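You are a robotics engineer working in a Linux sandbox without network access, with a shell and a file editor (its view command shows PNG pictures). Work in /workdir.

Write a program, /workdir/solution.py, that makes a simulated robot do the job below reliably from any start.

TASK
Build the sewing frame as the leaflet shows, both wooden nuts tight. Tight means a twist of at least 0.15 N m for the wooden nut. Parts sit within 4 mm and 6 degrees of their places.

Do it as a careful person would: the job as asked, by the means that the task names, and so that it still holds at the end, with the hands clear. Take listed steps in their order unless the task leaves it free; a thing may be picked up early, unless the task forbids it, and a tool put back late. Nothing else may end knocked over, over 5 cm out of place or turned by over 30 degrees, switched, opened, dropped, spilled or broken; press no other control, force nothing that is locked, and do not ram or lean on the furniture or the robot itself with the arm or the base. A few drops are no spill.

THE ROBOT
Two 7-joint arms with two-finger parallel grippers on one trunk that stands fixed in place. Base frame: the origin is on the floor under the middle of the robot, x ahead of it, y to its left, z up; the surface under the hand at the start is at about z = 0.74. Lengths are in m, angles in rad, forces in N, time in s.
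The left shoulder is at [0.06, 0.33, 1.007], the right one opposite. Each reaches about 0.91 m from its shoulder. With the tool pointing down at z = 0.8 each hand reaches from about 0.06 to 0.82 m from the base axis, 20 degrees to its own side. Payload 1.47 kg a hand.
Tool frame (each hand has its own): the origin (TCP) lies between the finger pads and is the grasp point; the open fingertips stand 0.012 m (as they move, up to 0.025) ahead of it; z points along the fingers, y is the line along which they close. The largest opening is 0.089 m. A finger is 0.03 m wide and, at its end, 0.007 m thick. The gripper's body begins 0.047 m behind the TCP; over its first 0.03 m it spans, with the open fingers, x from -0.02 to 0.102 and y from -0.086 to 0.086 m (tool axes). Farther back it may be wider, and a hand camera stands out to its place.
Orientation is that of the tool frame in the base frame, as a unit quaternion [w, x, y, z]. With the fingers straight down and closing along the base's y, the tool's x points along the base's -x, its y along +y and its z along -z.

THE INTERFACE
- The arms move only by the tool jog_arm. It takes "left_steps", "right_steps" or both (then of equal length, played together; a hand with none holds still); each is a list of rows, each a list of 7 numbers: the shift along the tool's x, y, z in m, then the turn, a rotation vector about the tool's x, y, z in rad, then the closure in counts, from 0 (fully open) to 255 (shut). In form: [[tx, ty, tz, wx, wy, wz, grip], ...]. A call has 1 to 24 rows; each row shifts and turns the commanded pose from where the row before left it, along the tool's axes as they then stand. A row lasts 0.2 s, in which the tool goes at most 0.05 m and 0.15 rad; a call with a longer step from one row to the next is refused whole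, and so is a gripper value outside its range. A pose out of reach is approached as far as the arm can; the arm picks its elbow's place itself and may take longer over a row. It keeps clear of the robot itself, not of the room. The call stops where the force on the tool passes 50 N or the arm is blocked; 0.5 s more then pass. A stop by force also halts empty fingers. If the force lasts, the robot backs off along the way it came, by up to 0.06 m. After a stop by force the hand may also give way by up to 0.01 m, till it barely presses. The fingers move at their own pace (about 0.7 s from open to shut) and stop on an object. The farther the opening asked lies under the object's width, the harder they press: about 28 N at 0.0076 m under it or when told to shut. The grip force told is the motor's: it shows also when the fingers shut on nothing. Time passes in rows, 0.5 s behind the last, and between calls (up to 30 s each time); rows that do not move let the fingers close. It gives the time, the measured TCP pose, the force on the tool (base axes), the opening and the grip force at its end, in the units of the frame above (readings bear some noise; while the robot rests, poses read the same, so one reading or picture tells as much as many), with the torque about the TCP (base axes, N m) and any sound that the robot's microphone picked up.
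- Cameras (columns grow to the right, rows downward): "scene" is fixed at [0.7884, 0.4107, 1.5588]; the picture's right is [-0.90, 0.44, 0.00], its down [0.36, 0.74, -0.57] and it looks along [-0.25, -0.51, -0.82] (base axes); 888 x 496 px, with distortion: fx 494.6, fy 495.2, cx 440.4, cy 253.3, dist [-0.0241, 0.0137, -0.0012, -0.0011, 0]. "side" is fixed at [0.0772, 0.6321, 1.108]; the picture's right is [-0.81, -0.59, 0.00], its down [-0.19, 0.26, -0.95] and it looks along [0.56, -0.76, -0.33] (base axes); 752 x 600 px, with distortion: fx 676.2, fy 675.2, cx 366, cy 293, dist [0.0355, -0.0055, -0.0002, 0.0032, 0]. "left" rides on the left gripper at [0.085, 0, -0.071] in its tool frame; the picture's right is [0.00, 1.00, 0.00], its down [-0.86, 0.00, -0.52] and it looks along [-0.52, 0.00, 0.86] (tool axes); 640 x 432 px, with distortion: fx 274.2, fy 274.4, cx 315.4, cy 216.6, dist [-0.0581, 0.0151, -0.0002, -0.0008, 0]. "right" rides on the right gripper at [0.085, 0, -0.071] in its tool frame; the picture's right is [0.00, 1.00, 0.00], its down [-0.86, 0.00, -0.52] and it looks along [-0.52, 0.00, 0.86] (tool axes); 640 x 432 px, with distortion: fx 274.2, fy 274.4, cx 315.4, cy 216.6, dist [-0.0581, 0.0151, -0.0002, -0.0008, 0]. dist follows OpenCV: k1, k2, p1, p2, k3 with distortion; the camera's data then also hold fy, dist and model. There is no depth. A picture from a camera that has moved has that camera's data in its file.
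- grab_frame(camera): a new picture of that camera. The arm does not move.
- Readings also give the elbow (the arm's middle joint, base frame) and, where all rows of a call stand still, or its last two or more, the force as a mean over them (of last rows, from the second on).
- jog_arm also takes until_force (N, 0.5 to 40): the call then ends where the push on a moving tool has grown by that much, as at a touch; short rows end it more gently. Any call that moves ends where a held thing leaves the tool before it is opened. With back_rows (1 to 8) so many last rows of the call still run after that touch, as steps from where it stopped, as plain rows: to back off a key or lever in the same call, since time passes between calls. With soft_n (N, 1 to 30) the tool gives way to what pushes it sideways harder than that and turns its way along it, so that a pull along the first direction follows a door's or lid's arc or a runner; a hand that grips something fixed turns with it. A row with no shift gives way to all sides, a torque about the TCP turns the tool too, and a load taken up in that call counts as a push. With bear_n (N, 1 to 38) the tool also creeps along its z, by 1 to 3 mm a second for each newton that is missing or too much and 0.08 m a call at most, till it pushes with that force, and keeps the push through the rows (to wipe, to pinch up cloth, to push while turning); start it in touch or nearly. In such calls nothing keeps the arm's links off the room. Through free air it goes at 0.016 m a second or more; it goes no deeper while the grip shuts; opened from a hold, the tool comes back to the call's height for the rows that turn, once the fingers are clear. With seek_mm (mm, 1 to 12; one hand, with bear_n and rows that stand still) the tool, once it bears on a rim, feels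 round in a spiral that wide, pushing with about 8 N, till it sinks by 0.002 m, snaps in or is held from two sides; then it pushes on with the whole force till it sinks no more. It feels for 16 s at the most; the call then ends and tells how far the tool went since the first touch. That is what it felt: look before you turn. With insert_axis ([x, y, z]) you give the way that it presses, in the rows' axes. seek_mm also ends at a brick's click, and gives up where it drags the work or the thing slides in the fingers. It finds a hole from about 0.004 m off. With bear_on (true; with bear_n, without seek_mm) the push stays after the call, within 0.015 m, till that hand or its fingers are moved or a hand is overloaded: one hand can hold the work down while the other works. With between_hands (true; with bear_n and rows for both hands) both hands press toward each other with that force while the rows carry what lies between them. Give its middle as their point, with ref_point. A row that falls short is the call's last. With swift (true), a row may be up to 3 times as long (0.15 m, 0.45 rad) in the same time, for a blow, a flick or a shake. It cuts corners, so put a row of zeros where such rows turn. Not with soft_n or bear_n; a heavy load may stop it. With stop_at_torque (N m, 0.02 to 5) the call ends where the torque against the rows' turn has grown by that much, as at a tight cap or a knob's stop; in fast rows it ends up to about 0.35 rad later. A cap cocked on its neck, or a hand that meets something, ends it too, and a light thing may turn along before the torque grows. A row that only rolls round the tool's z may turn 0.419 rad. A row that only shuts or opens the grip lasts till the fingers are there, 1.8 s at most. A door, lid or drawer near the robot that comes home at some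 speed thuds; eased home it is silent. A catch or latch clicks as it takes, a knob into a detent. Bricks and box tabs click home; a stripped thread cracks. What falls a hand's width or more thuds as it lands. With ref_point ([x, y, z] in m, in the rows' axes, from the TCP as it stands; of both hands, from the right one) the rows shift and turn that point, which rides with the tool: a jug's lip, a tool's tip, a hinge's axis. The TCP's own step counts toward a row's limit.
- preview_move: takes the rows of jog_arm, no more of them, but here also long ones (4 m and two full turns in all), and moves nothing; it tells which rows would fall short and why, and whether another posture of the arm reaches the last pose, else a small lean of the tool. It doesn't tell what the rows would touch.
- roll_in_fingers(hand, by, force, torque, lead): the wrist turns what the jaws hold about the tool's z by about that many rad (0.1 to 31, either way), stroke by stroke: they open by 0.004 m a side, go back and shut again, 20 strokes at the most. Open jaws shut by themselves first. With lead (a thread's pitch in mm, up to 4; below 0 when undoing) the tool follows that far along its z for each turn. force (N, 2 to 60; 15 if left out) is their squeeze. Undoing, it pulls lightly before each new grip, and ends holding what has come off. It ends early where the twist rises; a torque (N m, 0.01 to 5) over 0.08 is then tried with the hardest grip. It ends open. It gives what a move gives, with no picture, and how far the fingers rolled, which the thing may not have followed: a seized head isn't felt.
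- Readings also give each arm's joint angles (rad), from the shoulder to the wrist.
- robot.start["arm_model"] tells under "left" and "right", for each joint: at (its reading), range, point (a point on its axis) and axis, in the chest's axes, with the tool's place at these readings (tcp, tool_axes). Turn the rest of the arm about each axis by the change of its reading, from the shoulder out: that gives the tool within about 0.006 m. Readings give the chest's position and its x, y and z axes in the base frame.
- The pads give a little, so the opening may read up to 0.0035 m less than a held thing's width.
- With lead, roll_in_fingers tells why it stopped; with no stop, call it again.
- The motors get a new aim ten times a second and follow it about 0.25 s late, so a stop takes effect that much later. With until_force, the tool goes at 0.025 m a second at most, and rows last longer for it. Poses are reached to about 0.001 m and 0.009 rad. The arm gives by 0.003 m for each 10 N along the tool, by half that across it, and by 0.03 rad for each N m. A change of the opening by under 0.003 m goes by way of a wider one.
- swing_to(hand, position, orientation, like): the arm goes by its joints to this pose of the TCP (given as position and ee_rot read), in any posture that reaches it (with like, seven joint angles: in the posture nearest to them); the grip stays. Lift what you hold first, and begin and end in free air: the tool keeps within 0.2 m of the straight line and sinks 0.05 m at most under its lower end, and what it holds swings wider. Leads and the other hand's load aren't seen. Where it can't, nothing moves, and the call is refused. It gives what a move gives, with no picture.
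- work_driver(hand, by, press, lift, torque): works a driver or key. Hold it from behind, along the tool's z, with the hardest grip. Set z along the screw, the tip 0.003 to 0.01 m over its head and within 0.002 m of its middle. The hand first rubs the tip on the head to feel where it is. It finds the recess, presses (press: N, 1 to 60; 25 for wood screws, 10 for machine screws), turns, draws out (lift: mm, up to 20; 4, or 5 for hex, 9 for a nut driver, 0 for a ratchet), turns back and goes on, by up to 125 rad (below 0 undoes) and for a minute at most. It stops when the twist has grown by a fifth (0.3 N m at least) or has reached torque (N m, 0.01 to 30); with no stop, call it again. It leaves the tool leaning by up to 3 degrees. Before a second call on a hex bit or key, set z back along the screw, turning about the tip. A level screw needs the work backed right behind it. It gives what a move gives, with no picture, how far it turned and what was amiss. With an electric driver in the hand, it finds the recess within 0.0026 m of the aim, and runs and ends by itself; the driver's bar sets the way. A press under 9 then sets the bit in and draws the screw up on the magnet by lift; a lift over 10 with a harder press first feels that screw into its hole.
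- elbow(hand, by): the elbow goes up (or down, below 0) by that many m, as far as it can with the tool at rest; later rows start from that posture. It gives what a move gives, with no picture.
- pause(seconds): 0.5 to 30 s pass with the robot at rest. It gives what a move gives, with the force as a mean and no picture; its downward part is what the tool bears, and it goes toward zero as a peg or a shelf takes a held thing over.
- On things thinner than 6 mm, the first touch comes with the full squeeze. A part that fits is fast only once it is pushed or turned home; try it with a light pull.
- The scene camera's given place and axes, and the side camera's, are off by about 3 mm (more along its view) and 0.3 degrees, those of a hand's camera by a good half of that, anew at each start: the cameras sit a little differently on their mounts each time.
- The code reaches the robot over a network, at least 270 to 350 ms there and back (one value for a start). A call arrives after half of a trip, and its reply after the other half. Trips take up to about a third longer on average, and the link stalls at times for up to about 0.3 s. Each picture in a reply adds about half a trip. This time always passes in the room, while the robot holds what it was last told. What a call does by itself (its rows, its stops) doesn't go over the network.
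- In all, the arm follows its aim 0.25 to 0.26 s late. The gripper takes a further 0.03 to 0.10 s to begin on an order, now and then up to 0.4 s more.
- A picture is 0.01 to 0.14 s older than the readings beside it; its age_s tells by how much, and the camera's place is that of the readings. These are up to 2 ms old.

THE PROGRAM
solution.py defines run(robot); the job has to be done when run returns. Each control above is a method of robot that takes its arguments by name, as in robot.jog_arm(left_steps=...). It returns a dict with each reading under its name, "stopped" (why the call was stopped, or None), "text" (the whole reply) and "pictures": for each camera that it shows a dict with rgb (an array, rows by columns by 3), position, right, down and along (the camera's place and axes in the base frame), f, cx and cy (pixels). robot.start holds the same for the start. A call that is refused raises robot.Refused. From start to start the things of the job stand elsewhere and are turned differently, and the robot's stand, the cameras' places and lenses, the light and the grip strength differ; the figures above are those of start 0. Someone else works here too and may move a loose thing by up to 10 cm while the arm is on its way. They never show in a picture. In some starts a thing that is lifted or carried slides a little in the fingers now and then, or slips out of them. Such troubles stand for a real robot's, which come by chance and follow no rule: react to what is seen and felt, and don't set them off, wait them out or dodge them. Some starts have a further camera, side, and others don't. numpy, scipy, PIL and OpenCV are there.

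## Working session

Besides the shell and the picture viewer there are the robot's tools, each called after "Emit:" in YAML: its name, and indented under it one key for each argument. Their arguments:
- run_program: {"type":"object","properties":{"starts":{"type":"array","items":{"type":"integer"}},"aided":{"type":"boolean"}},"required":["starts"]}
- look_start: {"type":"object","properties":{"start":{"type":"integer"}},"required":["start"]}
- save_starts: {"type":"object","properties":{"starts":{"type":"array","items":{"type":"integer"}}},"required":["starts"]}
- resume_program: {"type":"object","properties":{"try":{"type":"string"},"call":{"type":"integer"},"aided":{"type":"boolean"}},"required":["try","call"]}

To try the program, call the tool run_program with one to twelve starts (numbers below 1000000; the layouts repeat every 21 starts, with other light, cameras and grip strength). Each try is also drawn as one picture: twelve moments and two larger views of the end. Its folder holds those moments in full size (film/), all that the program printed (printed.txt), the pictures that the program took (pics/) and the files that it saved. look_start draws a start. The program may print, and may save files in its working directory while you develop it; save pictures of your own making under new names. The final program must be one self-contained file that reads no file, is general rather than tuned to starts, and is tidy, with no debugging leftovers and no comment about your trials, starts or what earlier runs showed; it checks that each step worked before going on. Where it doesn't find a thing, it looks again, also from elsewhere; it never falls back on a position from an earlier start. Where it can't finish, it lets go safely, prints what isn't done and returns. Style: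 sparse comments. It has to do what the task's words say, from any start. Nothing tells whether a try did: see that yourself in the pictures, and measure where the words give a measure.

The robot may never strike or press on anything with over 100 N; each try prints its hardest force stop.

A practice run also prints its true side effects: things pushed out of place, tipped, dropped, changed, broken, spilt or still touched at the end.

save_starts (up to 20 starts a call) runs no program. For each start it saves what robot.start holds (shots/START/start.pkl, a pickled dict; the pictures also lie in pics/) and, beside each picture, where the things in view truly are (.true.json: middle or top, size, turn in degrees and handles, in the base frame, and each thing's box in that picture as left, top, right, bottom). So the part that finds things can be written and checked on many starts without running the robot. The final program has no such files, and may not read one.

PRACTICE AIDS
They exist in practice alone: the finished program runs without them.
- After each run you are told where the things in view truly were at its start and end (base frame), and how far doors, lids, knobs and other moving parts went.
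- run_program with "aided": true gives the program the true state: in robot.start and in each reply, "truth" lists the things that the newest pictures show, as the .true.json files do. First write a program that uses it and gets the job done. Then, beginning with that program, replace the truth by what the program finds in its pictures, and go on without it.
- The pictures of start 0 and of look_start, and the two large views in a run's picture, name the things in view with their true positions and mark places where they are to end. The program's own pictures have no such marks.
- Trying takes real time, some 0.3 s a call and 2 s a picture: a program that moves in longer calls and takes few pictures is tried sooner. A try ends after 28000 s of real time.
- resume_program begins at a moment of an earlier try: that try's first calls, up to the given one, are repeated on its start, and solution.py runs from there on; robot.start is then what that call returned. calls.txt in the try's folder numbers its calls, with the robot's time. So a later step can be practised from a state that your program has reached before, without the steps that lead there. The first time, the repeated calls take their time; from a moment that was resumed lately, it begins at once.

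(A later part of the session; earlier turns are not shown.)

```bash
cd /workdir && cat src/d_arm.py src/e_grip.py src/f_hand.py
```

```text
# ---------------------------------------------------------------- arms, free room and paths

def way_poses(ways):
    """A way point is x, y, z, the tool's tilt about x and y, and the yaw toward its camera."""
    ways = np.reshape(ways, (-1, 6))
    T = np.tile(np.eye(4), (len(ways), 1, 1))
    T[:, :3, :3] = rotation(ways[:, 3:] * [1, 1, 0]) @ rotation(ways[:, 3:] * Z) @ np.diag([1.0, -1, -1])
    T[:, :3, 3] = ways[:, :3]
    return T


def hand_balls(gap):
    tip, half = fingertip(gap) / MM, gap / 2 / MM
    balls = [(90, 0, -78, 20), (62, 0, -100, 17), (-47, 0, -97, 27), (0, 0, -120, 47), (0, 0, -175, 48)]
    for s in (-1, 1):
        balls += [(x, s * (half + 3.5 + z / 12), tip - z, 4 + z / 20) for x in (-11, 0, 11) for z in (4, 14, 26)]
        balls += [(0, s * (half + 7), tip - 42, 16), (0, s * (half + 24), tip - 60, 18), (0, s * 22, -80, 33)]
    return np.array(balls) * MM


def part_balls(part, T):
    size = part.shape.size
    long = size.argmax()
    radius = np.linalg.norm(np.delete(size, long)) / 2
    span = max(size[long] / 2 - radius / 2, 0)
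    along = np.linspace(-span, span, 2 + int(1.2 * span / radius))
    centres = carry(T, part.shape.middle + along[:, None] * np.eye(3)[long])
    return np.c_[centres, np.full(len(along), radius)]


def block_of(part):
    if part.kind == "leaflet":
        return part.T @ pose((0, 0.04, 0.105), rotation(X * 0.945)), np.array([0.22, 0.175, 0.06])
    return part.T @ pose(part.shape.middle), part.shape.size / 2


def block_between(low, high):
    return pose(np.add(low, high) / 2), np.subtract(high, low) / 2


def clearance(centres, radii, blocks):
    """Free room between each set of balls and each block."""
    points = np.ascontiguousarray(centres.reshape(-1, 3).T, np.float32)
    room = np.empty((len(centres), len(blocks)))
    for k, (T, half) in enumerate(blocks):
        back = inverse(T).astype(np.float32)
        out = np.maximum(np.abs(back[:3, :3] @ points + back[:3, 3:]) - half[:, None].astype(np.float32), 0)
        room[:, k] = (np.sqrt((out * out).sum(0)).reshape(len(centres), -1) - radii).min(1)
    return room


class Arm:
    """Kinematics of an arm that keeps its elbow up, and the search for its paths."""
    LINKS = np.array([(1, 3, 0.0, 75), (1, 3, 0.25, 80), (1, 3, 0.5, 75), (1, 3, 1.0, 90), (3, 5, 0.3, 80),
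                      (3, 5, 0.55, 70), (3, 5, 0.8, 60), (3, 5, 1.0, 65), (5, 6, 0.7, 60)])

    def __init__(self, name, start):
        model = start["arm_model"][name]
        chest = pose(start["chest position"], np.array(start["chest axes"]).T)
        self.rest, self.limits = np.array(model["at"]), np.array(model["range"])
        self.pivots = carry(chest, np.array(model["point"]))
        self.axes = unit(np.array(model["axis"]) @ chest[:3, :3].T)
        self.tool = chest @ pose(model["tcp"], np.array(model["tool_axes"]).T)
        self.shoulder = self.pivots[1]
        self.span = np.linalg.norm(self.pivots[[1, 5]] - self.pivots[3], axis=1).sum()

    def chain(self, q):
        R, shift, pivots, axes = np.tile(np.eye(3), (len(q), 1, 1)), 0, [], []
        for i in range(7):
            pivots.append(R @ self.pivots[i] + shift)
            axes.append(R @ self.axes[i])
            R = R @ rotation((q[:, i] - self.rest[i])[:, None] * self.axes[i])
            shift = pivots[-1] - R @ self.pivots[i]
        return R @ self.tool[:3, 3] + shift, R @ self.tool[:3, :3], np.stack(pivots, 1), np.stack(axes, 1)

    def bearing(self, points):
        return np.arctan2(points[..., 1] - self.shoulder[1], points[..., 0] - self.shoulder[0])

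    def ways(self, poses):
        z, x = poses[:, :3, 2], poses[:, :3, 0]
        tilt = unit(np.cross(z, Z)) * np.arccos(np.clip(-z[:, 2:], -1, 1))
        x = Rotation.from_rotvec(-tilt).apply(x)
        bearing = self.bearing(poses[:, :3, 3] - 0.2 * z)
        return np.c_[poses[:, :3, 3], tilt[:, :2], bearing + wrap(np.arctan2(x[:, 1], x[:, 0]) - bearing)]

    def joints(self, poses):
        bearing = self.bearing(poses[:, :3, 3] - 0.2 * poses[:, :3, 2])
        q = np.tile([0, 0.1, 0, 1.6, 0, 1.2, 0], (len(poses), 1))
        q[:, 0], q[:, 6] = bearing * self.axes[0, 2], self.ways(poses)[:, 5] - bearing
        q[:, 6] *= -self.axes[6] @ self.tool[:3, 2]
        miss, busy = np.ones(len(q)), np.arange(len(q))
        for _ in range(14):
            tcp, R, pivots, axes = self.chain(q[busy])
            error = np.c_[poses[busy, :3, 3] - tcp, 0.3 * rotvec(poses[busy, :3, :3] @ R.transpose(0, 2, 1))]
            miss[busy] = np.linalg.norm(error, axis=1)
            J = np.concatenate([np.cross(axes, tcp[:, None] - pivots), 0.3 * axes], 2)
            J[:, 2] = 0
            step = (J @ np.linalg.solve(J.transpose(0, 2, 1) @ J + 1e-4 * np.eye(6), error[..., None]))[..., 0]
            q[busy] += step / np.maximum(1, 2 * np.abs(step).max(1, keepdims=True))
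            busy = busy[miss[busy] > 2 * MM]
            if not len(busy):
                break
        return q, miss

    def link_balls(self, pivots):
        a, b = self.LINKS[:, :2].astype(int).T
        return pivots[:, a] + (pivots[:, b] - pivots[:, a]) * self.LINKS[:, 2:3], self.LINKS[:, 3] * MM

    def judge(self, poses, balls, blocks):
        """For each pose the joints' strain (100 or more where it can't be held) and the room to each block."""
        q, miss = self.joints(poses)
        pivots = self.chain(q)[2]
        wrist = pivots[:, 5] - self.shoulder
        reach, out = np.linalg.norm(wrist, axis=1), np.linalg.norm(wrist[:, :2], axis=1)
        slack = np.minimum(q - self.limits[:, 0], self.limits[:, 1] - q).min(1)
        used = np.stack([(reach - self.span + 0.05) / 0.044, (0.24 - reach) / 0.07, (0.16 - out) / 0.09,
                         (0.35 - slack) / 0.27, (np.abs(q[:, 6]) - 1.5) / 1.1, (0.55 - q[:, 5]) / 0.35,
                         (np.abs(q[:, 4]) - 0.9) / 0.6])
        excess = np.maximum(used.max(0) - 1, 0) + np.maximum(miss / (3 * MM) - 1, 0) / 10
        strain = (np.clip(used, 0, 1) ** 2).sum(0) + 100 * (excess > 0) + 100 * excess
        centres, radii = self.link_balls(pivots)
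        hand = (poses[:, :3, :3] @ balls[:, :3].T).transpose(0, 2, 1) + poses[:, None, :3, 3]
        return strain, clearance(np.concatenate([hand, centres], 1), np.r_[balls[:, 3], radii], blocks)

    def trace(self, paths, count):
        """Evenly spaced way points along each path of corners."""
        legs = np.diff(paths, axis=1)
        marks = np.cumsum(np.linalg.norm(legs * [1, 1, 1, 0.25, 0.25, 0.12], axis=-1) + 1e-6, 1)
        ways = [[np.interp(np.linspace(0, m[-1], count), np.r_[0, m], column) for column in path.T]
                for path, m in zip(paths, marks)]
        return np.transpose(ways, (0, 2, 1)), marks[:, -1]

    def price(self, paths, count, balls, blocks):
        ways, length = self.trace(paths, count)
        strain, room = self.judge(way_poses(ways), balls, blocks)
        strain, room = strain.reshape(-1, count), room.min(1).reshape(-1, count)
        gone = np.linspace(0, 1, count) * length[:, None]
        need = np.minimum(np.minimum(room[:, :1] + 0.2 * gone, room[:, -1:] + 0.2 * gone[:, ::-1]) - 1.5 * MM, 0.014)
        strain = np.where(gone < 0.08, np.minimum(strain, np.where(strain[:, :1] >= 100, 1, np.inf)), strain)
        faults = (room < need) * (1 + 30 * (need - room)) + (strain >= 100) * strain / 100
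        discomfort = 6 * np.exp(-np.maximum(room, 0) / 0.018) + 0.7 * np.minimum(strain, 2)
        return length * (1 + discomfort.mean(1)) + 10 * faults.any(1) + 20 * faults.mean(1), ways, room

    def path(self, start, goal, balls, blocks, random):
        """Poses, one for each row, from start to goal; None where no free path is found."""
        a, b = self.ways(np.array([start, goal]))
        top = max(a[2], b[2])
        paths = [[a, a + (b - a) * t + np.r_[0, 0, up * (top - a[2]) + h, 0, 0, 0],
                  b + (a - b) * t + np.r_[0, 0, up * (top - b[2]) + h, 0, 0, 0], b]
                 for t, up, h in [(0.3, 0, 0)] + [(t, 1, h) for t in (0, 0.2) for h in (0, 0.04, 0.09, 0.15, 0.22)]]
        paths, spread = np.array(paths), np.array([0.08, 0.08, 0.06, 0.25, 0.25, 0.3])
        count = 12 + int(np.linalg.norm(b[:3] - a[:3]) / 0.025) + int(abs(b[5] - a[5]) / 0.2)
        for attempt in range(12):
            prices = self.price(paths, count, balls, blocks)[0]
            best = paths[np.argsort(prices)[:5]]
            price, ways, room = self.price(best[:1], 4 * count, balls, blocks)
            length = self.trace(best[:1], 2)[1][0]
            if price[0] < 10 and (attempt > 2 or price[0] < 1.7 * length + 0.25):
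                return self.rows(ways[0], room[0])
            count += 6 * (prices.min() < 10 <= price[0])
            paths = np.repeat(best, 8, 0)
            noise = random.normal(size=(40, 2, 6)) + random.normal(size=(40, 1, 6))
            paths[:, 1:3] += noise * spread * random.choice([0.15, 0.4, 1.0], (40, 1, 1))
            paths[::8] = best
        return None

    @staticmethod
    def rows(ways, room):
        steps = np.diff(ways, axis=0)
        turn = np.linalg.norm(steps[:, 3:5], axis=1) + np.abs(steps[:, 5])
        shift = np.linalg.norm(steps[:, :3], axis=1)
        effort = np.maximum(np.maximum(shift / 0.04, turn / 0.13), (shift + 0.1 * turn) / np.maximum(room[1:], 0.015))
        marks = np.r_[0, np.cumsum(effort + 1e-6)]
        ends = np.linspace(0, marks[-1], int(marks[-1]) + 2)[1:]
        return way_poses(np.transpose([np.interp(ends, marks, column) for column in ways.T]))


# ---------------------------------------------------------------- choosing grips

RISE = 0.05
LEANS = np.radians([0, 10, -10, 20, -20, 30, -30, 40, -40, 50, -50, 60, -60, 70, -70])
PAD_SPOTS = sorted(itertools.product(range(-10, 11, 2), range(2, 20)), key=lambda s: 0.5 * abs(s[0]) - s[1])
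AROUND = np.arange(24) * np.pi / 12

# count: how many; base, seats: what it goes on and where (mm); depth: how far it goes in; turns: its like turns;
# pinch, floor: height of the grip and the fingertips' lowest; sides: (camera's yaw, width, cost); lean: the most.
Recipe = namedtuple("Recipe", "base seats depth turns pinch floor sides lean")
RECIPES = {
    "strip": Recipe("bed", [(*GATE_SLOT, 18)], 12, AROUND[::12], 18, 13.5, [(a, 14, 0) for a in AROUND[::12]], 0.6),
    "key": Recipe("bed", [(*p, 12) for p in KEY_SLOTS], 18, AROUND[::12], 30, 21,
                  [(a, 5, 0) for a in AROUND[::12]] + [(a, 26, 0.5) for a in AROUND[6::12]], 1.1),
    "upright": Recipe("bed", [(*p, 10) for p in SOCKETS], 20, AROUND[::6], 160, 143, [(a, 11, 0) for a in AROUND], 0.6),
    "crossbar": Recipe("bed", [(0, -22, 150)], 36, AROUND[::12], 9, 2, [(a, 30, 0) for a in AROUND[::12]], 0.6),
    "nut": Recipe("crossbar", [(*p, 16) for p in STUD_HOLES], 20, AROUND, 8, 2.5,
                  [(a + np.pi / 8, 37, 0) for a in AROUND[::3]], 0.0),
    "peg": Recipe("crossbar", [(*p, -10) for p in PEG_HOLES], 26, AROUND, 35, 28.5, [(a, 16, 0) for a in AROUND], 1.1),
}
Grip = namedtuple("Grip", "T width lean cost")
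Plan = namedtuple("Plan", "cost hand part grip seat")


def opening(width):
    return width + 0.014


def grips(part):
    """Tool poses, in the part's frame, that pinch it with the fingertips clear of what it stands in."""
    recipe, up = RECIPES[part.kind], part.T[2, :3]
    sides, lying = recipe.sides, up[2] < 0.5
    if lying and part.kind in ("peg", "upright"):
        sides = [(np.arctan2(up[1], up[0]) + a, *sides[0][1:]) for a in (0, np.pi)]
    ground = (part.shape.corners @ up).min() + 1.5 * MM
    spots = np.array([(x, 0, z) for x, z in PAD_SPOTS]) * MM
    for (yaw, width, cost), lean in itertools.product(sides, LEANS if lying else LEANS[:9]):
        R = tool_axes(yaw, lean)
        if abs(R[:, 1] @ up) > 0.3 or R[:, 2] @ up > -0.5:
            continue
        tips = Z * recipe.pinch * MM + spots @ R.T
        corners = tips + np.array([-15 * MM, 15 * MM])[:, None, None] * R[:, 0]
        clear = (corners[..., 2].min(0) >= recipe.floor * MM) & ((corners @ up).min(0) >= ground)
        if clear.any():
            T = pose(tips[clear.argmax()] - fingertip(width * MM) * R[:, 2], R)
            yield Grip(T, width * MM, abs(lean), cost + (lean / 0.5) ** 2 + (1 + R[:, 2] @ up) * lying * 4)


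def stance_cost(arm, poses, gap, blocks, rise=RISE):
    """Cost of going straight down to each pose from above; 100 or more where that can't be done."""
    stack = np.array([poses] * 3)
    stack[:, :, 2, 3] += np.array([0, rise / 2, rise])[:, None]
    strain, room = arm.judge(stack.reshape(-1, 4, 4), hand_balls(gap), blocks)
    strain, room = strain.reshape(3, -1).max(0), room.reshape(3, len(poses), -1).min(0)
    tops = np.array([T[2, 3] + np.abs(T[2, :3]) @ half for T, half in blocks])
    beside = tops > (poses[:, 2, 3] + fingertip(gap) * poses[:, 2, 2] - 0.015 * np.abs(poses[:, 2, 0]))[:, None]
    crowding = (4 * np.exp(-np.maximum(room, 0) / 0.009) * beside).sum(1)
    return strain + crowding + 100 * (room < np.where(beside, 2 * MM, 0.5 * MM)).any(1)


def plan_move(hand, part, seats, blocks, lean):
    """The best way for one hand to take a part to each of the seats (None where there is none)."""
    options = [g for g in grips(part) if g.lean <= lean + 1e-6]
    costs = np.array([g.cost for g in options])
    for width in {g.width for g in options}:
        alike = np.array([g.width == width for g in options])
        poses = np.array([part.T @ g.T for g in options])[alike]
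        costs[alike] += stance_cost(hand.arm, poses, opening(width), blocks)
    turns = [level(0, 0, 0, a) for a in RECIPES[part.kind].turns]
    plans = []
    for seat in seats:
        best, tried = None, set()
        for k in np.argsort(costs):
            grip = options[k]
            if costs[k] >= (best.cost if best else 50):
                break
            sort = grip.width, round(grip.T[2, 0], 2), round(yaw_of(grip.T) / AROUND[1] + 0.1) % (24 // len(turns))
            if sort in tried:
                continue
            tried.add(sort)
            likes = [seat @ turn for turn in turns]
            poses = np.array([like @ grip.T for like in likes])
            swing = np.abs(hand.arm.ways(poses)[:, 5] - hand.arm.ways((part.T @ grip.T)[None])[0, 5])
            total = costs[k] + stance_cost(hand.arm, poses, opening(grip.width), blocks) + 0.1 * swing
            total += np.linalg.norm(seat[:3, 3] - part.T[:3, 3])
            if total.min() < (best.cost if best else 50):
                best = Plan(total.min(), hand, part, grip, likes[total.argmin()])
        plans.append(best)
    return plans


# ---------------------------------------------------------------- driving a hand

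class Trouble(Exception):
    """A step went wrong; the job looks again and retries."""


class Hand:
    FULL_GAP = 0.089

    def __init__(self, robot, name):
        self.robot, self.name = robot, name
        self.side = 1 if name == "left" else -1
        self.arm = Arm(name, robot.start)
        self.home = pose((0.33, self.side * 0.32, 1.11), tool_axes(0))
        self.mount = np.eye(4)
        self.closure, self.load, self.held = 0, None, None
        self.read(robot.start)
        self.aim = self.T
        self.first_view = self.view(robot.start)
        self.camera = inverse(self.T) @ self.first_view.given

    def read(self, reply):
        w, x, y, z = reply[f"{self.name}_ee_rot"]
        self.T = pose(reply[f"{self.name}_position"], Rotation.from_quat([x, y, z, w]).as_matrix())
        self.gap = reply[f"{self.name}_gripper_width"]
        self.force = np.array(reply[f"{self.name}_force"])
        self.moment = np.array(reply[f"{self.name}_moment"])
        self.joints = np.array(reply[f"{self.name}_joint angles"])
        self.stopped, self.text = reply.get("stopped"), reply.get("text", "")
        if self.load:
            self.load.T = self.T @ self.held

    def call(self, control, **arguments):
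        self.read(getattr(self.robot, control)(hand=self.name, **arguments))
        self.aim = self.T

    def view(self, reply):
        return View(reply["pictures"][self.name], self.mount, Part("fingers", self.T, finger_shape(self.gap)))

    def picture(self):
        view = self.view(self.robot.grab_frame(camera=self.name))
        self.T = view.given @ inverse(self.camera)
        if self.load:
            self.load.T = self.T @ self.held
        return view

    def follow(self, poses, **options):
        """Plays one row for each pose. False if the hand was stopped on the way."""
        for first in range(0, len(poses), 24):
            rows = []
            for T in poses[first:first + 24]:
                step, self.aim = inverse(self.aim) @ T, T
                rows.append([*step[:3, 3].tolist(), *rotvec(step[:3, :3]).tolist(), self.closure])
            self.read(self.robot.jog_arm(**{f"{self.name}_steps": rows}, **options))
            error = np.r_[self.T[:3, 3] - self.aim[:3, 3], rotvec(self.T[:3, :3] @ self.aim[:3, :3].T)]
            # Rows add to the commanded pose, which is only known through the slightly noisy measured one.
            if self.stopped or np.linalg.norm(error * [1, 1, 1, 0.15, 0.15, 0.15]) > 3.5 * MM:
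                self.aim = self.T
            elif np.linalg.norm(self.force) < 4:
                self.aim = twisted(self.aim, 0.2 * error, self.aim[:3, 3])
            if self.stopped:
                return False
        return True

    def glide(self, *goals, pace=0.02, **options):
        poses = [self.aim]
        for goal in goals:
            a = poses[-1]
            twist = np.r_[goal[:3, 3] - a[:3, 3], rotvec(goal[:3, :3] @ a[:3, :3].T)]
            n = 1 + int(max(np.linalg.norm(twist[:3]) / pace, np.linalg.norm(twist[3:]) / 0.12))
            poses += [twisted(a, twist * (k + 1) / n, a[:3, 3]) for k in range(n)]
        return self.follow(poses[1:], **options)

    def want_gap(self, gap):
        self.closure = int(round(255 * np.clip(1 - gap / self.FULL_GAP, 0, 1)))

    def set_gap(self, gap):
        self.want_gap(gap)
        self.follow([self.aim])

    def swing(self, T):
        x, y, z, w = Rotation.from_matrix(T[:3, :3]).as_quat().tolist()
        like = self.arm.joints(T[None])[0][0].tolist()
        self.call("swing_to", position=T[:3, 3].tolist(), orientation=[w, x, y, z], like=like)

    def balls(self):
        gap = self.gap if self.load else max(self.gap, self.FULL_GAP * (1 - self.closure / 255))
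        return np.vstack([hand_balls(gap)] + ([part_balls(self.load, self.held)] if self.load else []))

    def parked_blocks(self):
        pivots = self.arm.chain(self.arm.joints(self.home[None])[0])[2]
        centres, radii = self.arm.link_balls(pivots)
        tcp = self.home[:3, 3]
        return ([block_between(c - 0.8 * r, c + 0.8 * r) for c, r in zip(centres[0, 1::2], radii[1::2])]
                + [block_between(tcp - [0.07, 0.09, 0.03], tcp + [0.11, 0.09, 0.28])])
```

```bash
cd /workdir && cat src/g_job.py src/z_dev.py dev.py
```

```text
# ---------------------------------------------------------------- the job

INVENTORY = {"peg block": 1, "upright block": 1, "crossbar": 1, "upright": 2, "strip": 1, "book": 1, "nut": 2,
             "key": 3, "peg": 3}


class Job:
    def __init__(self, robot):
        self.robot = robot
        self.hands = [Hand(robot, name) for name in HANDS]
        self.parts = []
        self.random = np.random.default_rng(0)
        self.surveyed = False
        self.side_wall = -0.475
        self.filled = set()

    def all(self, kind):
        return [part for part in self.parts if part.kind == kind]

    def one(self, kind):
        return self.all(kind)[0]

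    def other(self, hand):
        return self.hands[1 - self.hands.index(hand)]

    # ------------------------------------------------------------ moving about

    def blocks(self, hand, skip=None):
        room = [block_between((0.15, -1, 0.5), (1.5, 1, TABLE)),
                block_between((-0.5, -1, 0), (1.5, self.side_wall, 1.06)),
                block_between(hand.arm.shoulder - [0.065, 0.065, 0.5], hand.arm.shoulder + [0.065, 0.065, -0.11])]
        if not self.surveyed:
            room.append(block_between((0.2, -1, 0.5), (1.5, 1, 0.995)))
        return room + self.other(hand).parked_blocks() + [block_of(p) for p in self.parts if p is not skip]

    def travel(self, hand, goal):
        other = self.other(hand)
        if goal is not hand.home and np.linalg.norm(other.T[:3, 3] - other.home[:3, 3]) > 0.02:
            self.travel(other, other.home)
        path = hand.arm.path(hand.aim, goal, hand.balls(), self.blocks(hand, hand.load), self.random)
        if path is None:
            raise Trouble("no free path")
        if not hand.follow(path) or np.linalg.norm(hand.T[:3, 3] - goal[:3, 3]) > 0.015:
            raise Trouble("a move was cut short")
        if abs(hand.joints[2]) > 0.3:
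            hand.call("elbow", by=0.1)

    # ------------------------------------------------------------ looking

    def look(self, hands, point, distance, slope, unlike=(), skip=None):
        """A picture of a point from about that distance and slope, from another side than the given views."""
        choices = []
        for hand in hands:
            poses = []
            for turn, lean, far in itertools.product(np.arange(-1.6, 1.7, 0.4), np.arange(-0.6, 1.1, 0.15), (1, 1.25)):
                T = pose(axes=tool_axes(hand.arm.bearing(point) + turn, lean))
                camera = T @ hand.camera
                poses.append(shifted(T, point - carry(camera, unit(np.array([0, -0.2, 1])) * distance * far)))
            poses = np.array(poses)
            strain, room = hand.arm.judge(poses, hand.balls(), self.blocks(hand, hand.load))
            eyes = (poses @ hand.camera)[:, :3, 3]
            sight = unit(eyes - point)
            cost = strain + 100 * (room.min(1) < 0.015) + 3 * np.exp(-np.maximum(room.min(1), 0) / 0.02)
            cost += ((np.arcsin(sight[:, 2]) - slope) / 0.25) ** 2 + 3 * np.linalg.norm(eyes - point, axis=1) / distance
            cost += np.linalg.norm(poses[:, :3, 3] - hand.T[:3, 3], axis=1)
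            for view in unlike:
                cost += 4 * np.exp(-((sight - unit(view.eye - point)) ** 2).sum(1) / 0.4)
                cost += 1.0 * np.exp(-((poses[:, :3, 1] - view.T[:3, 0]) ** 2).sum(1) / 0.5)
            for cover in self.parts:
                if cover is not skip:
                    cost += 6 * cover.hides(point, eyes, 0.008) * (cover.distance(point) > 0.008)
            choices += [(c, hand, T) for c, T in zip(cost, poses) if c < 100]
        for _, hand, T in sorted(choices, key=lambda choice: choice[0])[:3]:
            try:
                self.travel(hand, T)
            except Trouble:
                continue
            return hand.picture()
        raise Trouble("found no place to look from")

    def area(self):
        return self.one("bed").middle[:2] + np.array([[-0.28, -0.39], [0.28, 0.42]])

    def find_bed(self, views):
        everywhere = np.array([[0.2, -0.35], [0.95, 0.3]])
        for spot in ((0.55, 0.05), (0.4, -0.1), (0.7, -0.1), None):
            for hand in self.hands:
                found = find("bed", 1, [v for v in views if v.mount is hand.mount], [], everywhere, [(False, TABLE)])
                if found and found[0].merit > SURE:
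                    return found[0]
            if spot:
                views += [self.look([hand], np.r_[spot, TABLE], 0.42, 1.3) for hand in self.hands]
        raise Trouble("the bed wasn't found")

    def survey(self):
        for hand in self.hands:
            hand.swing(hand.home)
        views = [hand.first_view for hand in self.hands]
        self.parts = [self.find_bed(views)]
        bed = self.one("bed")
        for hand in self.hands:
            for dx, dy in ((-0.13, 0.15), (0.0, 0.03), (0.14, 0.16)):
                point = np.r_[bed.middle[:2] + [dx, hand.side * dy], TABLE]
                views.append(self.look([hand], point, 0.39, 1.35, views[-1:]))
        calibrate([bed], views, self.parts)
        self.parts.append(find_leaflet(views, self.parts, bed))
        for kind in INVENTORY:
            self.gather(kind, views)
            if kind == "crossbar":
                calibrate([p for p in self.parts if p.kind != "leaflet" and lean_of(p.T) < 0.1], views, self.parts)
        self.side_wall = min(self.side_wall, *(p.middle[1] - 0.125 for p in self.parts if p.kind != "leaflet"))
        self.surveyed = True

    def gather(self, kind, views):
        rests = [(False, TABLE + 0.018)] * (kind == "key") + [(False, TABLE)] + [(True, TABLE + 0.003)] * (kind in LYING)
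        missing = INVENTORY[kind] - len(self.all(kind))
        if missing:
            self.parts += find(kind, missing, views, self.parts, self.area(), rests)

    # ------------------------------------------------------------ taking and placing

    def seats(self, kind):
        recipe = RECIPES[kind]
        return {(kind, k): self.one(recipe.base).T @ pose(np.array(at) * MM) for k, at in enumerate(recipe.seats)
                if (kind, k) not in self.filled}

    def plans(self, part, seats, lean):
        each = [plan_move(hand, part, seats, self.blocks(hand, part), lean) for hand in self.hands]
        return [min(filter(None, pair), key=lambda plan: plan.cost, default=None) for pair in zip(*each)]

    def choose(self, kind):
        loose, seats = [p for p in self.all(kind) if not p.done], self.seats(kind)
        table = [self.plans(part, list(seats.values()), RECIPES[kind].lean) for part in loose]
        costs = np.array([[plan.cost if plan else 15 for plan in row] for row in table])
        rows, columns = optimize.linear_sum_assignment(costs)
        k = costs[rows, columns].argmin()
        return loose[rows[k]], list(seats)[columns[k]]

    def study(self, part):
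        point = carry(part.T, Z * 0.01)
        views = [self.look(self.hands, point, 0.2, 0.75, skip=part)]
        settle(part, views, self.parts, 0.012)
        if part.kind == "upright":
            tenon = Part("tenon", part.T)
            fit(tenon, views, [p for p in self.parts if p is not part], moves([(X, MM), (Y, MM)], [(Z, np.pi / 4)]))
            part.T = tenon.T
        return views

    def take(self, plan):
        hand, part, grip = plan.hand, plan.part, plan.grip
        hand.want_gap(opening(grip.width))
        self.travel(hand, shifted(part.T @ grip.T, Z * RISE))
        view = hand.picture()
        fit(part, [view], self.parts, on_table(0.008, 0 if part.kind in ("peg", "upright") else 0.1))
        if likeness(part, [view], self.parts)[0] < LIKELY:
            raise Trouble("not there")
        goal = part.T @ grip.T
        hand.glide(shifted(goal, Z * 0.035))
        if not hand.glide(goal, until_force=6):
            raise Trouble("touched something on the way down")
        hand.set_gap(0)
        if abs(hand.gap - grip.width + 1.5 * MM) > 3 * MM:
            raise Trouble("missed")
        held = inverse(hand.T) @ part.T
        centre = carry(held, Z * RECIPES[part.kind].pinch * MM)
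        turn = np.cross(held[:3, :3] @ grip.T[:3, 1], Y)
        hand.load, hand.held = part, twisted(held, np.r_[-centre[1] * Y, turn], centre)
        hand.glide(shifted(hand.aim, Z * RISE), pace=0.01)

    def put(self, plan):
        hand, part, recipe = plan.hand, plan.part, RECIPES[plan.part.kind]
        base = self.one(recipe.base)
        seat = inverse(base.T) @ plan.seat
        self.travel(hand, shifted(plan.seat @ inverse(hand.held), Z * RISE))
        view = hand.picture()
        fit(base, [view], self.parts, on_table(0.004, 0.02))
        goal = base.T @ seat @ inverse(hand.held)
        hand.glide(shifted(goal, Z * (recipe.depth + 5) * MM))
        self.insert(hand, goal, plan)
        hand.load, part.done = None, True
        hand.set_gap(opening(plan.grip.width))
        hand.glide(shifted(hand.aim, Z * RISE), pace=0.015)
        hand.picture()

    def insert(self, hand, goal, plan):
        hand.glide(shifted(goal, -Z * 0.008), pace=0.003, until_force=8)
        hand.glide(shifted(hand.aim, -Z * 0.008), pace=0.001, until_force=15)
        if plan.part.kind == "nut":
            for _ in range(4):
                hand.call("roll_in_fingers", by=31, torque=0.3, lead=2.0)

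    def build(self):
        self.survey()
        for kind in RECIPES:
            while self.seats(kind):
                part, name = self.choose(kind)
                if kind == "upright":
                    self.study(part)
                plan = self.plans(part, [self.seats(kind)[name]], RECIPES[kind].lean)[0]
                self.take(plan)
                self.put(plan)
                self.filled.add(name)


def run(robot):
    Job(robot).build()


# ================================================================ development logging
import pickle, time, traceback, functools
_NAMES={'frame bed':'bed','gate strip':'strip','sewing key':'key','cord peg':'peg','wooden nut':'nut','miniature book':'book','frame leaflet':'leaflet'}
_LOG=open('log.txt','w'); _EV=[]; _S={'job':None,'n':0,'truth':[],'pics':0,'t':0}
np.set_printoptions(suppress=True,linewidth=200)
def _p(*a): print(*a,file=_LOG,flush=True)
def _mm(v): return '['+' '.join('%.1f'%(x*1000) for x in v)+']'
def _vs(part):
    c=[t for t in _S['truth'] if _NAMES.get(t['name'],t['name'])==part.kind and 'centre' in t]
    if not c: return ''
    t=min(c,key=lambda t:np.linalg.norm(np.array(t['centre'])-part.middle))
    per={'nut':45,'upright':90,'peg':1}.get(part.kind,180)
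    return '%s true-belief %s yaw %.1f tilt %s/%.1f'%(part.kind,_mm(np.array(t['centre'])-part.middle),wrap(t['yaw']-np.degrees(yaw_of(part.T)),per),t['tilt'],np.degrees(lean_of(part.T)))
class _Proxy:
    def __init__(s,r): s.r=r; s.start=r.start; s.Refused=r.Refused; s.keys=set(r.start)
    def __getattr__(s,name):
        def f(**k):
            _S['n']+=1
            try: r=getattr(s.r,name)(**k)
            except s.r.Refused as e: _p('  #%d %s REFUSED %s'%(_S['n'],name,e)); _S['n']-=1; raise
            if r.get('truth'): _S['truth']=r['truth']
            job=_S['job']
            if name=='grab_frame':
                _S['pics']+=1; _p('  #%d pic%d %s'%(_S['n'],_S['pics'],k['camera'])); return r
            h=k.get('hand') or ('left' if 'left_steps' in k else 'right' if 'right_steps' in k else None)
            if h is None or h+'_position' not in r: _p('  #%d %s'%(_S['n'],name)); return r
            opt={a:b for a,b in k.items() if not a.endswith('_steps') and a not in('hand','like','orientation','position')}
            extra=[l for l in r['text'].split('\n') if l and not l.startswith(('t:','left','right','chest','truth')) and len(l)<400]
            extra=[l[:260] for l in extra if not l.startswith((' ','{','['))][:3]
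            _p('  #%d t%.0f %s %s n%d %s %s F%s M%s w%.1f q3 %.2f q7 %.1f %s'%(_S['n'],r['t'],name[:4],h[0],len(k.get(h+'_steps',[])),opt or '',_mm(r[h+'_position']),r[h+'_force'],r[h+'_moment'],r[h+'_gripper_width']*1000,r[h+'_joint angles'][2],r[h+'_joint angles'][6],' | '.join(extra)))
            return r
        return f
def _snap(tag):
    job=_S['job']
    _EV.append(dict(tag=tag,pics=_S['pics'],n=_S['n'],truth=_S['truth'],parts=[(p.kind,p.T.copy(),p.done) for p in job.parts],
        hands={h.name:dict(T=h.T,gap=h.gap,mount=h.mount.copy(),held=h.held,load=job.parts.index(h.load) if h.load in job.parts else None) for h in job.hands}))
def _wrap(cls,name):
    g=getattr(cls,name)
    def f(self,*a,**k):
        part=next((x.part if isinstance(x,Plan) else x for x in a if isinstance(x,(Plan,Part))),None)
        plan=next((x for x in a if isinstance(x,Plan)),None)
        _p('>',name,part.kind+_mm(part.middle) if part else [x for x in a if isinstance(x,str)] or '','%s cost %.1f lean %.0f w %.0f'%(plan.hand.name,plan.cost,np.degrees(np.arcsin(plan.grip.T[2,0])),plan.grip.width*1000) if plan else '')
        try: r=g(self,*a,**k)
        except Trouble as e: _p('< TROUBLE',name,e,_vs(part) if part else ''); _snap(name+'!'); raise
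        _p('<',name,_vs(part) if part else '',r if isinstance(r,(bool,float,str,np.bool_)) else ''); _snap(name)
        if name=='survey':
            for p in self.parts: _p('    ',p.kind,_mm(p.middle),'%.2f'%p.merit,_vs(p))
            for h in self.hands: _p('    mount',_mm(h.mount[:3,3]),_mm(rotvec(h.mount[:3,:3])))
        return r
    setattr(cls,name,f)
for _n in ('survey','study','take','put','insert','relay','resurvey','check','screw','verify','let_go','set_down','press','push_home','inspect'):
    if hasattr(Job,_n): _wrap(Job,_n)
_fit=fit
def fit(part,views,*a,**k):
    T=part.T.copy(); m=part.middle; r=_fit(part,views,*a,**k)
    if _S['job'].surveyed and (part in _S['job'].parts or part.kind=='tenon'): _p('    fit %.2f moved %s %s %s'%(r,_mm(part.middle-m),np.degrees(rotvec(part.T[:3,:3]@T[:3,:3].T)).round(1),_vs(part))); _snap('fit')
    return r
_pic=Hand.picture
def _picture(self):
    v=_pic(self); _snap('pic '+self.name)
    if self.load: _p('    held',_vs(self.load))
    return v
Hand.picture=_picture
_init=Job.__init__
def _ini(self,robot): _init(self,robot); _S['job']=self
Job.__init__=_ini
_run=run
def run(robot):
    t=time.process_time()
    try: _run(_Proxy(robot))
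    except Exception: _p(traceback.format_exc()); print(traceback.format_exc()[-600:])
    finally: pickle.dump(_EV,open('trace.pkl','wb')); _p('cpu',time.process_time()-t,'pics',_S['pics'])
import glob, pickle, os, json
for f in sorted(glob.glob('/workdir/src/[a-y]_*.py')): exec(compile(open(f).read(), f, 'exec'))
NAMES={'frame bed':'bed','gate strip':'strip','sewing key':'key','cord peg':'peg','wooden nut':'nut','miniature book':'book','frame leaflet':'leaflet'}
def true_parts(truth):
    out=[]
    for t in truth:
        k=NAMES.get(t['name'],t['name'])
        if k not in SHAPES: continue
        R=rotation(Z*np.radians(t['yaw']))
        p=Part(k,pose(np.array(t['centre'])-R@SHAPES[k].middle,R)); p.tilt=t['tilt']; out.append(p)
    return out
def merge_truth(log):
    out=[]
    for e in log:
        for t in e['truth'] or []:
            if 'size' in t and not any(o['name']==t['name'] and np.linalg.norm(np.subtract(o['centre'],t['centre']))<0.005 for o in out): out.append(t)
    return out
def q2R(q): return Rotation.from_quat([q[1],q[2],q[3],q[0]]).as_matrix()
def log_views(log,mounts=None):
    mounts=mounts or {h:np.eye(4) for h in('left','right','scene','side')}
    V=[]
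    for e in log:
        h=e['hand']; f=None
        if h in HANDS: f=Part('fingers',pose(e['last'][h+'_position'],q2R(e['last'][h+'_ee_rot'])),finger_shape(e['last'][h+'_gripper_width']))
        v=View(e['pic'],mounts[h],f); v.tag=e['tag']; v.hand=h; V.append(v)
    return V,mounts
def draw(view,parts,covers=None,s=2,crop=None):
    im=cv2.resize(view.rgb[:,:,::-1].astype(np.uint8),None,fx=s,fy=s,interpolation=cv2.INTER_CUBIC)
    for p in parts:
        e=Edges(view,p,covers if covers is not None else parts,1)
        for u,o in zip(e.pixels,e.outline):
            cv2.circle(im,tuple(np.rint((u+0.5)*s-0.5).astype(int)),1,(255,0,0) if o else (0,200,0),-1)
    if crop is not None:
        c=np.rint(view.project(crop[0])*s).astype(int); r=crop[1]
        im=cv2.copyMakeBorder(im,r,r,r,r,0); c=np.clip(c,0,[im.shape[1]-2*r,im.shape[0]-2*r]); im=im[c[1]:c[1]+2*r,c[0]:c[0]+2*r]
    return im
def tile(L,n):
    L=list(L)
    while len(L)%n: L.append(np.zeros_like(L[0]))
    return np.vstack([np.hstack(L[i:i+n]) for i in range(0,len(L),n)])
SURVEYS=sorted(glob.glob('/workdir/runs/00[67]_*/log.pkl'))
np.set_printoptions(suppress=True,linewidth=160)
class Run:
    def __init__(s,d):
        s.d=d=glob.glob(f'/workdir/runs/{d}*')[0]
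        s.ev=pickle.load(open(d+'/trace.pkl','rb'))
        s.files=[f for f in sorted(glob.glob(d+'/pics/*.png'),key=lambda f:int(os.path.basename(f).split('_')[0])) if not os.path.basename(f).startswith('000') and ('left' in f or 'right' in f)]
        s.pics=[e for e in s.ev if e['tag'].startswith('pic')]
    def parts(s,e): 
        P=[Part(k,T.copy()) for k,T,_ in e['parts']]
        for p,(_,_,d) in zip(P,e['parts']): p.done=d
        return P
    def last(s,n): return [e for e in s.ev if e['pics']==n][-1]
    def get(s,n,mount=None):
        e=[e for e in s.pics if e['pics']==n][0]; h=e['tag'][4:]; f=s.files[n-1]; assert h in f
        j=json.load(open(f[:-4]+'.json')); j['rgb']=cv2.imread(f)[:,:,::-1]
        H=e['hands'][h]
        if mount is None: mount=s.ev[-1]['hands'][h]['mount'] if n<7 else H['mount']
        v=View(j,mount,Part('fingers',H['T'],finger_shape(H['gap']))); v.hand=h; v.H=H; v.e=e
        P=s.parts(e); v.load=P[H['load']] if H['load'] is not None else None
        return v,P
```

View /workdir/start0/pics/000_scene.png

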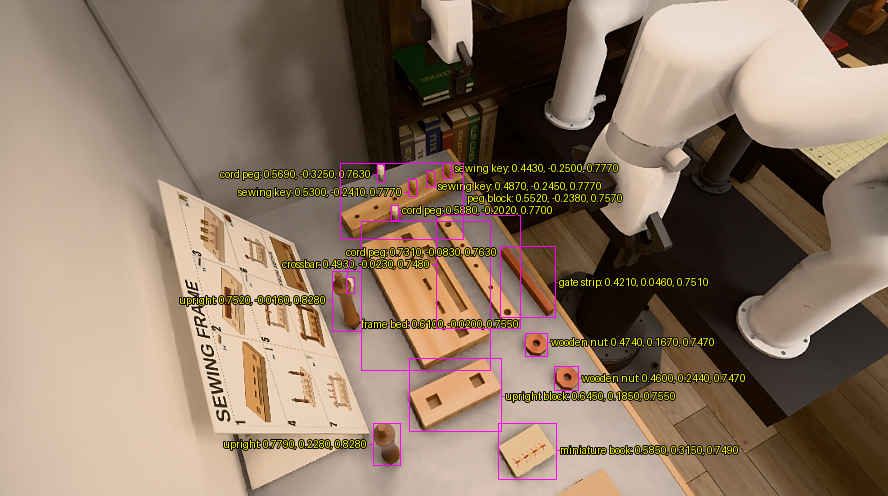

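```bash
cd /workdir && ls runs/ && ls runs/009_start16 && cat runs/009_start16/log.txt | cut -c1-260 | tail -75; nproc; free -g
```

```text
004_start0
005_start0
006_start42
006_start43
006_start44
006_start45
006_start46
006_start47
006_start48
006_start49
006_start50
006_start51
006_start52
007_start53
007_start54
007_start55
007_start56
007_start57
007_start58
007_start59
007_start60
007_start61
007_start62
008_start0
009_start16
calls.txt
film
film.png
log.txt
pics
printed.txt
solution.py
trace.pkl
    fit 0.78 moved [0.2 0.1 0.0] [0.  0.  3.5] 
< study upright true-belief [-0.2 2.5 0.0] yaw 0.4 tilt 0/0.0 
> take upright[630.2 246.5 828.0] left cost 0.7 lean 10 w 11
  #98 t211 jog_ l n21  [629.2 246.3 960.3] F[1.3, -0.1, 0.5] M[-0.05, 0.04, 0.01] w25.2 q3 0.10 q7 -0.7 
  #99 pic24 left
    fit 0.77 moved [-1.0 2.9 0.0] [0. 0. 0.] upright true-belief [0.8 -0.5 0.0] yaw 0.4 tilt 0/0.0
  #100 t213 jog_ l n1  [628.8 250.2 946.5] F[-0.4, 0.0, -0.7] M[0.01, 0.0, 0.01] w25.2 q3 0.09 q7 -0.7 
  #101 t215 jog_ l n2 {'until_force': 6} [629.1 250.8 911.2] F[-0.5, -0.1, -0.2] M[0.0, 0.0, 0.02] w25.2 q3 0.09 q7 -0.7 
  #102 t216 jog_ l n1  [628.9 250.6 911.3] F[-0.2, -0.3, -0.6] M[0.0, -0.01, 0.02] w11.2 q3 0.09 q7 -0.7 
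  #103 t218 jog_ l n6  [628.5 249.8 960.2] F[0.1, 0.4, -0.3] M[0.0, 0.02, -0.03] w11.2 q3 0.10 q7 -0.7 
< take upright true-belief [-0.2 -0.3 0.1] yaw 0.6 tilt 0/0.1 
> put upright[629.2 249.3 876.9] left cost 0.7 lean 10 w 11
  #104 t223 jog_ l n17  [583.5 -120.2 972.8] F[0.6, -0.9, -0.2] M[-0.03, -0.02, 0.01] w11.2 q3 0.22 q7 0.0 
  #105 pic25 left
    held upright true-belief [-0.5 -0.1 0.1] yaw 0.2 tilt 0/0.2
    fit 0.97 moved [0.3 0.2 0.0] [ 0.   0.  -0.1] bed true-belief [-0.3 -0.3 0.0] yaw 0.2 tilt 0/0.0
  #106 t224 jog_ l n2  [582.0 -119.9 946.7] F[-0.1, -0.2, -0.5] M[-0.04, -0.02, 0.04] w11.2 q3 0.22 q7 0.0 
> insert upright[582.8 -120.3 863.4] left cost 0.7 lean 10 w 11
  #107 t228 jog_ l n12 {'until_force': 8} [582.2 -119.2 919.3] F[-0.8, 1.3, 6.8] M[0.03, 0.09, 0.02] w11.2 q3 0.21 q7 0.0 
  #108 t230 jog_ l n9 {'until_force': 15} [583.4 -121.0 919.3] F[-2.0, 0.3, 15.0] M[0.1, 0.1, 0.0] w11.2 q3 0.21 q7 0.0 
< insert upright true-belief [-0.9 1.3 -0.0] yaw 0.3 tilt 1/0.7 
  #109 t232 jog_ l n1  [583.2 -120.9 919.2] F[0.2, 0.5, 0.0] M[-0.04, -0.02, 0.01] w25.2 q3 0.21 q7 0.0 
  #110 t234 jog_ l n4  [582.6 -118.2 955.1] F[0.0, 0.6, 0.6] M[0.0, 0.0, 0.0] w25.2 q3 0.22 q7 0.0 
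  #111 pic26 left
< put upright true-belief [-1.9 2.3 -0.0] yaw 0.3 tilt 0/0.7 
> take crossbar[484.5 -38.6 748.0] right cost 2.7 lean 10 w 30
  #112 t240 jog_ l n20  [327.3 319.2 1110.9] F[0.1, 0.3, -0.3] M[0.03, 0.01, 0.0] w25.2 q3 -0.07 q7 0.1 
  #113 t244 jog_ r n18  [484.1 -43.3 818.9] F[-0.1, 0.8, -0.4] M[-0.02, 0.01, 0.02] w43.9 q3 0.21 q7 -1.1 
  #114 pic27 right
    fit 0.99 moved [0.2 -0.6 0.0] [ 0.  0. -0.] crossbar true-belief [0.3 -0.9 0.0] yaw -0.2 tilt 0/0.0
  #115 t246 jog_ r n1  [483.3 -44.7 804.1] F[0.2, -0.5, -0.6] M[0.02, -0.03, 0.0] w43.9 q3 0.21 q7 -1.1 
  #116 t248 jog_ r n2 {'until_force': 6} [485.0 -44.0 769.5] F[-0.6, -0.5, -0.1] M[0.02, -0.01, 0.01] w43.9 q3 0.20 q7 -1.1 
  #117 t250 jog_ r n1  [484.8 -44.0 769.7] F[0.3, 0.9, 0.1] M[-0.01, 0.02, 0.02] w30.0 q3 0.20 q7 -1.1 
  #118 t252 jog_ r n6  [484.0 -44.2 819.8] F[-0.2, 0.6, 0.1] M[0.0, 0.01, 0.02] w30.0 q3 0.22 q7 -1.1 
< take crossbar true-belief [-0.2 -0.6 -0.1] yaw -0.1 tilt 0/0.1 
> put crossbar[484.2 -39.4 798.1] right cost 2.7 lean 10 w 30
  #119 t255 jog_ r n12  [581.5 -9.0 970.0] F[-0.2, 0.0, -1.2] M[-0.02, -0.02, -0.01] w30.0 q3 0.22 q7 -1.1 
  #120 pic28 right
    held crossbar true-belief [0.6 -0.8 0.2] yaw 0.1 tilt 0/0.1
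    fit 0.98 moved [-0.5 0.1 0.0] [ 0.  0. -0.] bed true-belief [0.2 -0.4 0.0] yaw 0.2 tilt 0/0.0
  #121 t257 jog_ r n1  [580.6 -9.1 959.6] F[0.1, 0.1, 0.1] M[-0.03, 0.02, -0.04] w30.0 q3 0.22 q7 -1.1 
> insert crossbar[580.5 -4.3 937.9] right cost 2.7 lean 10 w 30
  #122 t261 jog_ r n17 {'until_force': 8} [579.8 -10.0 919.7] F[0.2, 0.0, 0.4] M[-0.13, -0.03, 0.03] w30.0 q3 0.22 q7 -1.1 stopped in row 17 (right hand): the force on the tool changed by as much as was asked; the commanded pose now lies on the row's line, as 
  #123 t264 jog_ r n9 {'until_force': 15} [580.8 -9.8 920.0] F[-2.2, -1.4, 10.9] M[-0.12, 0.18, 0.05] w30.0 q3 0.22 q7 -1.1 
< insert crossbar true-belief [0.2 -0.1 -0.3] yaw 0.1 tilt 0/0.3 
  #124 t266 jog_ r n1  [580.7 -9.8 919.8] F[-0.3, -0.8, -0.1] M[0.0, 0.01, 0.06] w43.6 q3 0.22 q7 -1.1 
  #125 t267 jog_ r n4  [580.4 -10.2 960.7] F[0.0, 0.3, -0.6] M[-0.02, 0.04, 0.0] w43.6 q3 0.23 q7 -1.1 
  #126 pic29 right
< put crossbar true-belief [0.2 -0.1 -0.3] yaw 0.1 tilt 0/0.3 
> take nut[432.6 154.7 747.0] right cost 2.5 lean 0 w 37
  #127 t272 jog_ r n17  [433.3 153.6 817.4] F[1.5, 0.0, 0.5] M[0.02, 0.02, 0.02] w51.1 q3 0.10 q7 0.7 
  #128 pic30 right
    fit 0.99 moved [-1.0 -1.3 0.0] [ 0.   0.  -0.9] nut true-belief [1.4 0.6 0.0] yaw 0.6 tilt 0/0.0
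  #129 t274 jog_ r n1  [431.6 153.8 801.5] F[0.7, -0.3, 1.1] M[0.02, 0.02, -0.03] w50.4 q3 0.09 q7 0.7 
  #130 t276 jog_ r n2 {'until_force': 6} [431.5 152.4 766.1] F[0.5, 0.1, -0.3] M[0.02, -0.01, 0.01] w50.4 q3 0.09 q7 0.7 
  #131 t278 jog_ r n1  [431.5 152.4 766.6] F[0.6, -0.5, 0.5] M[-0.02, 0.02, -0.01] w39.4 q3 0.09 q7 0.7 
< TROUBLE take missed nut true-belief [1.4 -0.4 0.0] yaw -0.4 tilt 0/0.0
Traceback (most recent call last):
  File "solution.py", line 1203, in run
    try: _run(_Proxy(robot))
         ~~~~^^^^^^^^^^^^^^^
  File "solution.py", line 1131, in run
    Job(robot).build()
    ~~~~~~~~~~~~~~~~^^
  File "solution.py", line 1125, in build
    self.take(plan)
    ~~~~~~~~~^^^^^^
  File "solution.py", line 1176, in f
    try: r=g(self,*a,**k)
           ~^^^^^^^^^^^^^
  File "solution.py", line 1088, in take
    raise Trouble("missed")
<run_path>.Trouble: missed

cpu 18.981225866 pics 30
2
               total        used        free      shared  buff/cache   available
Mem:               3           0           3           0           0           3
Swap:              0           0           0
```

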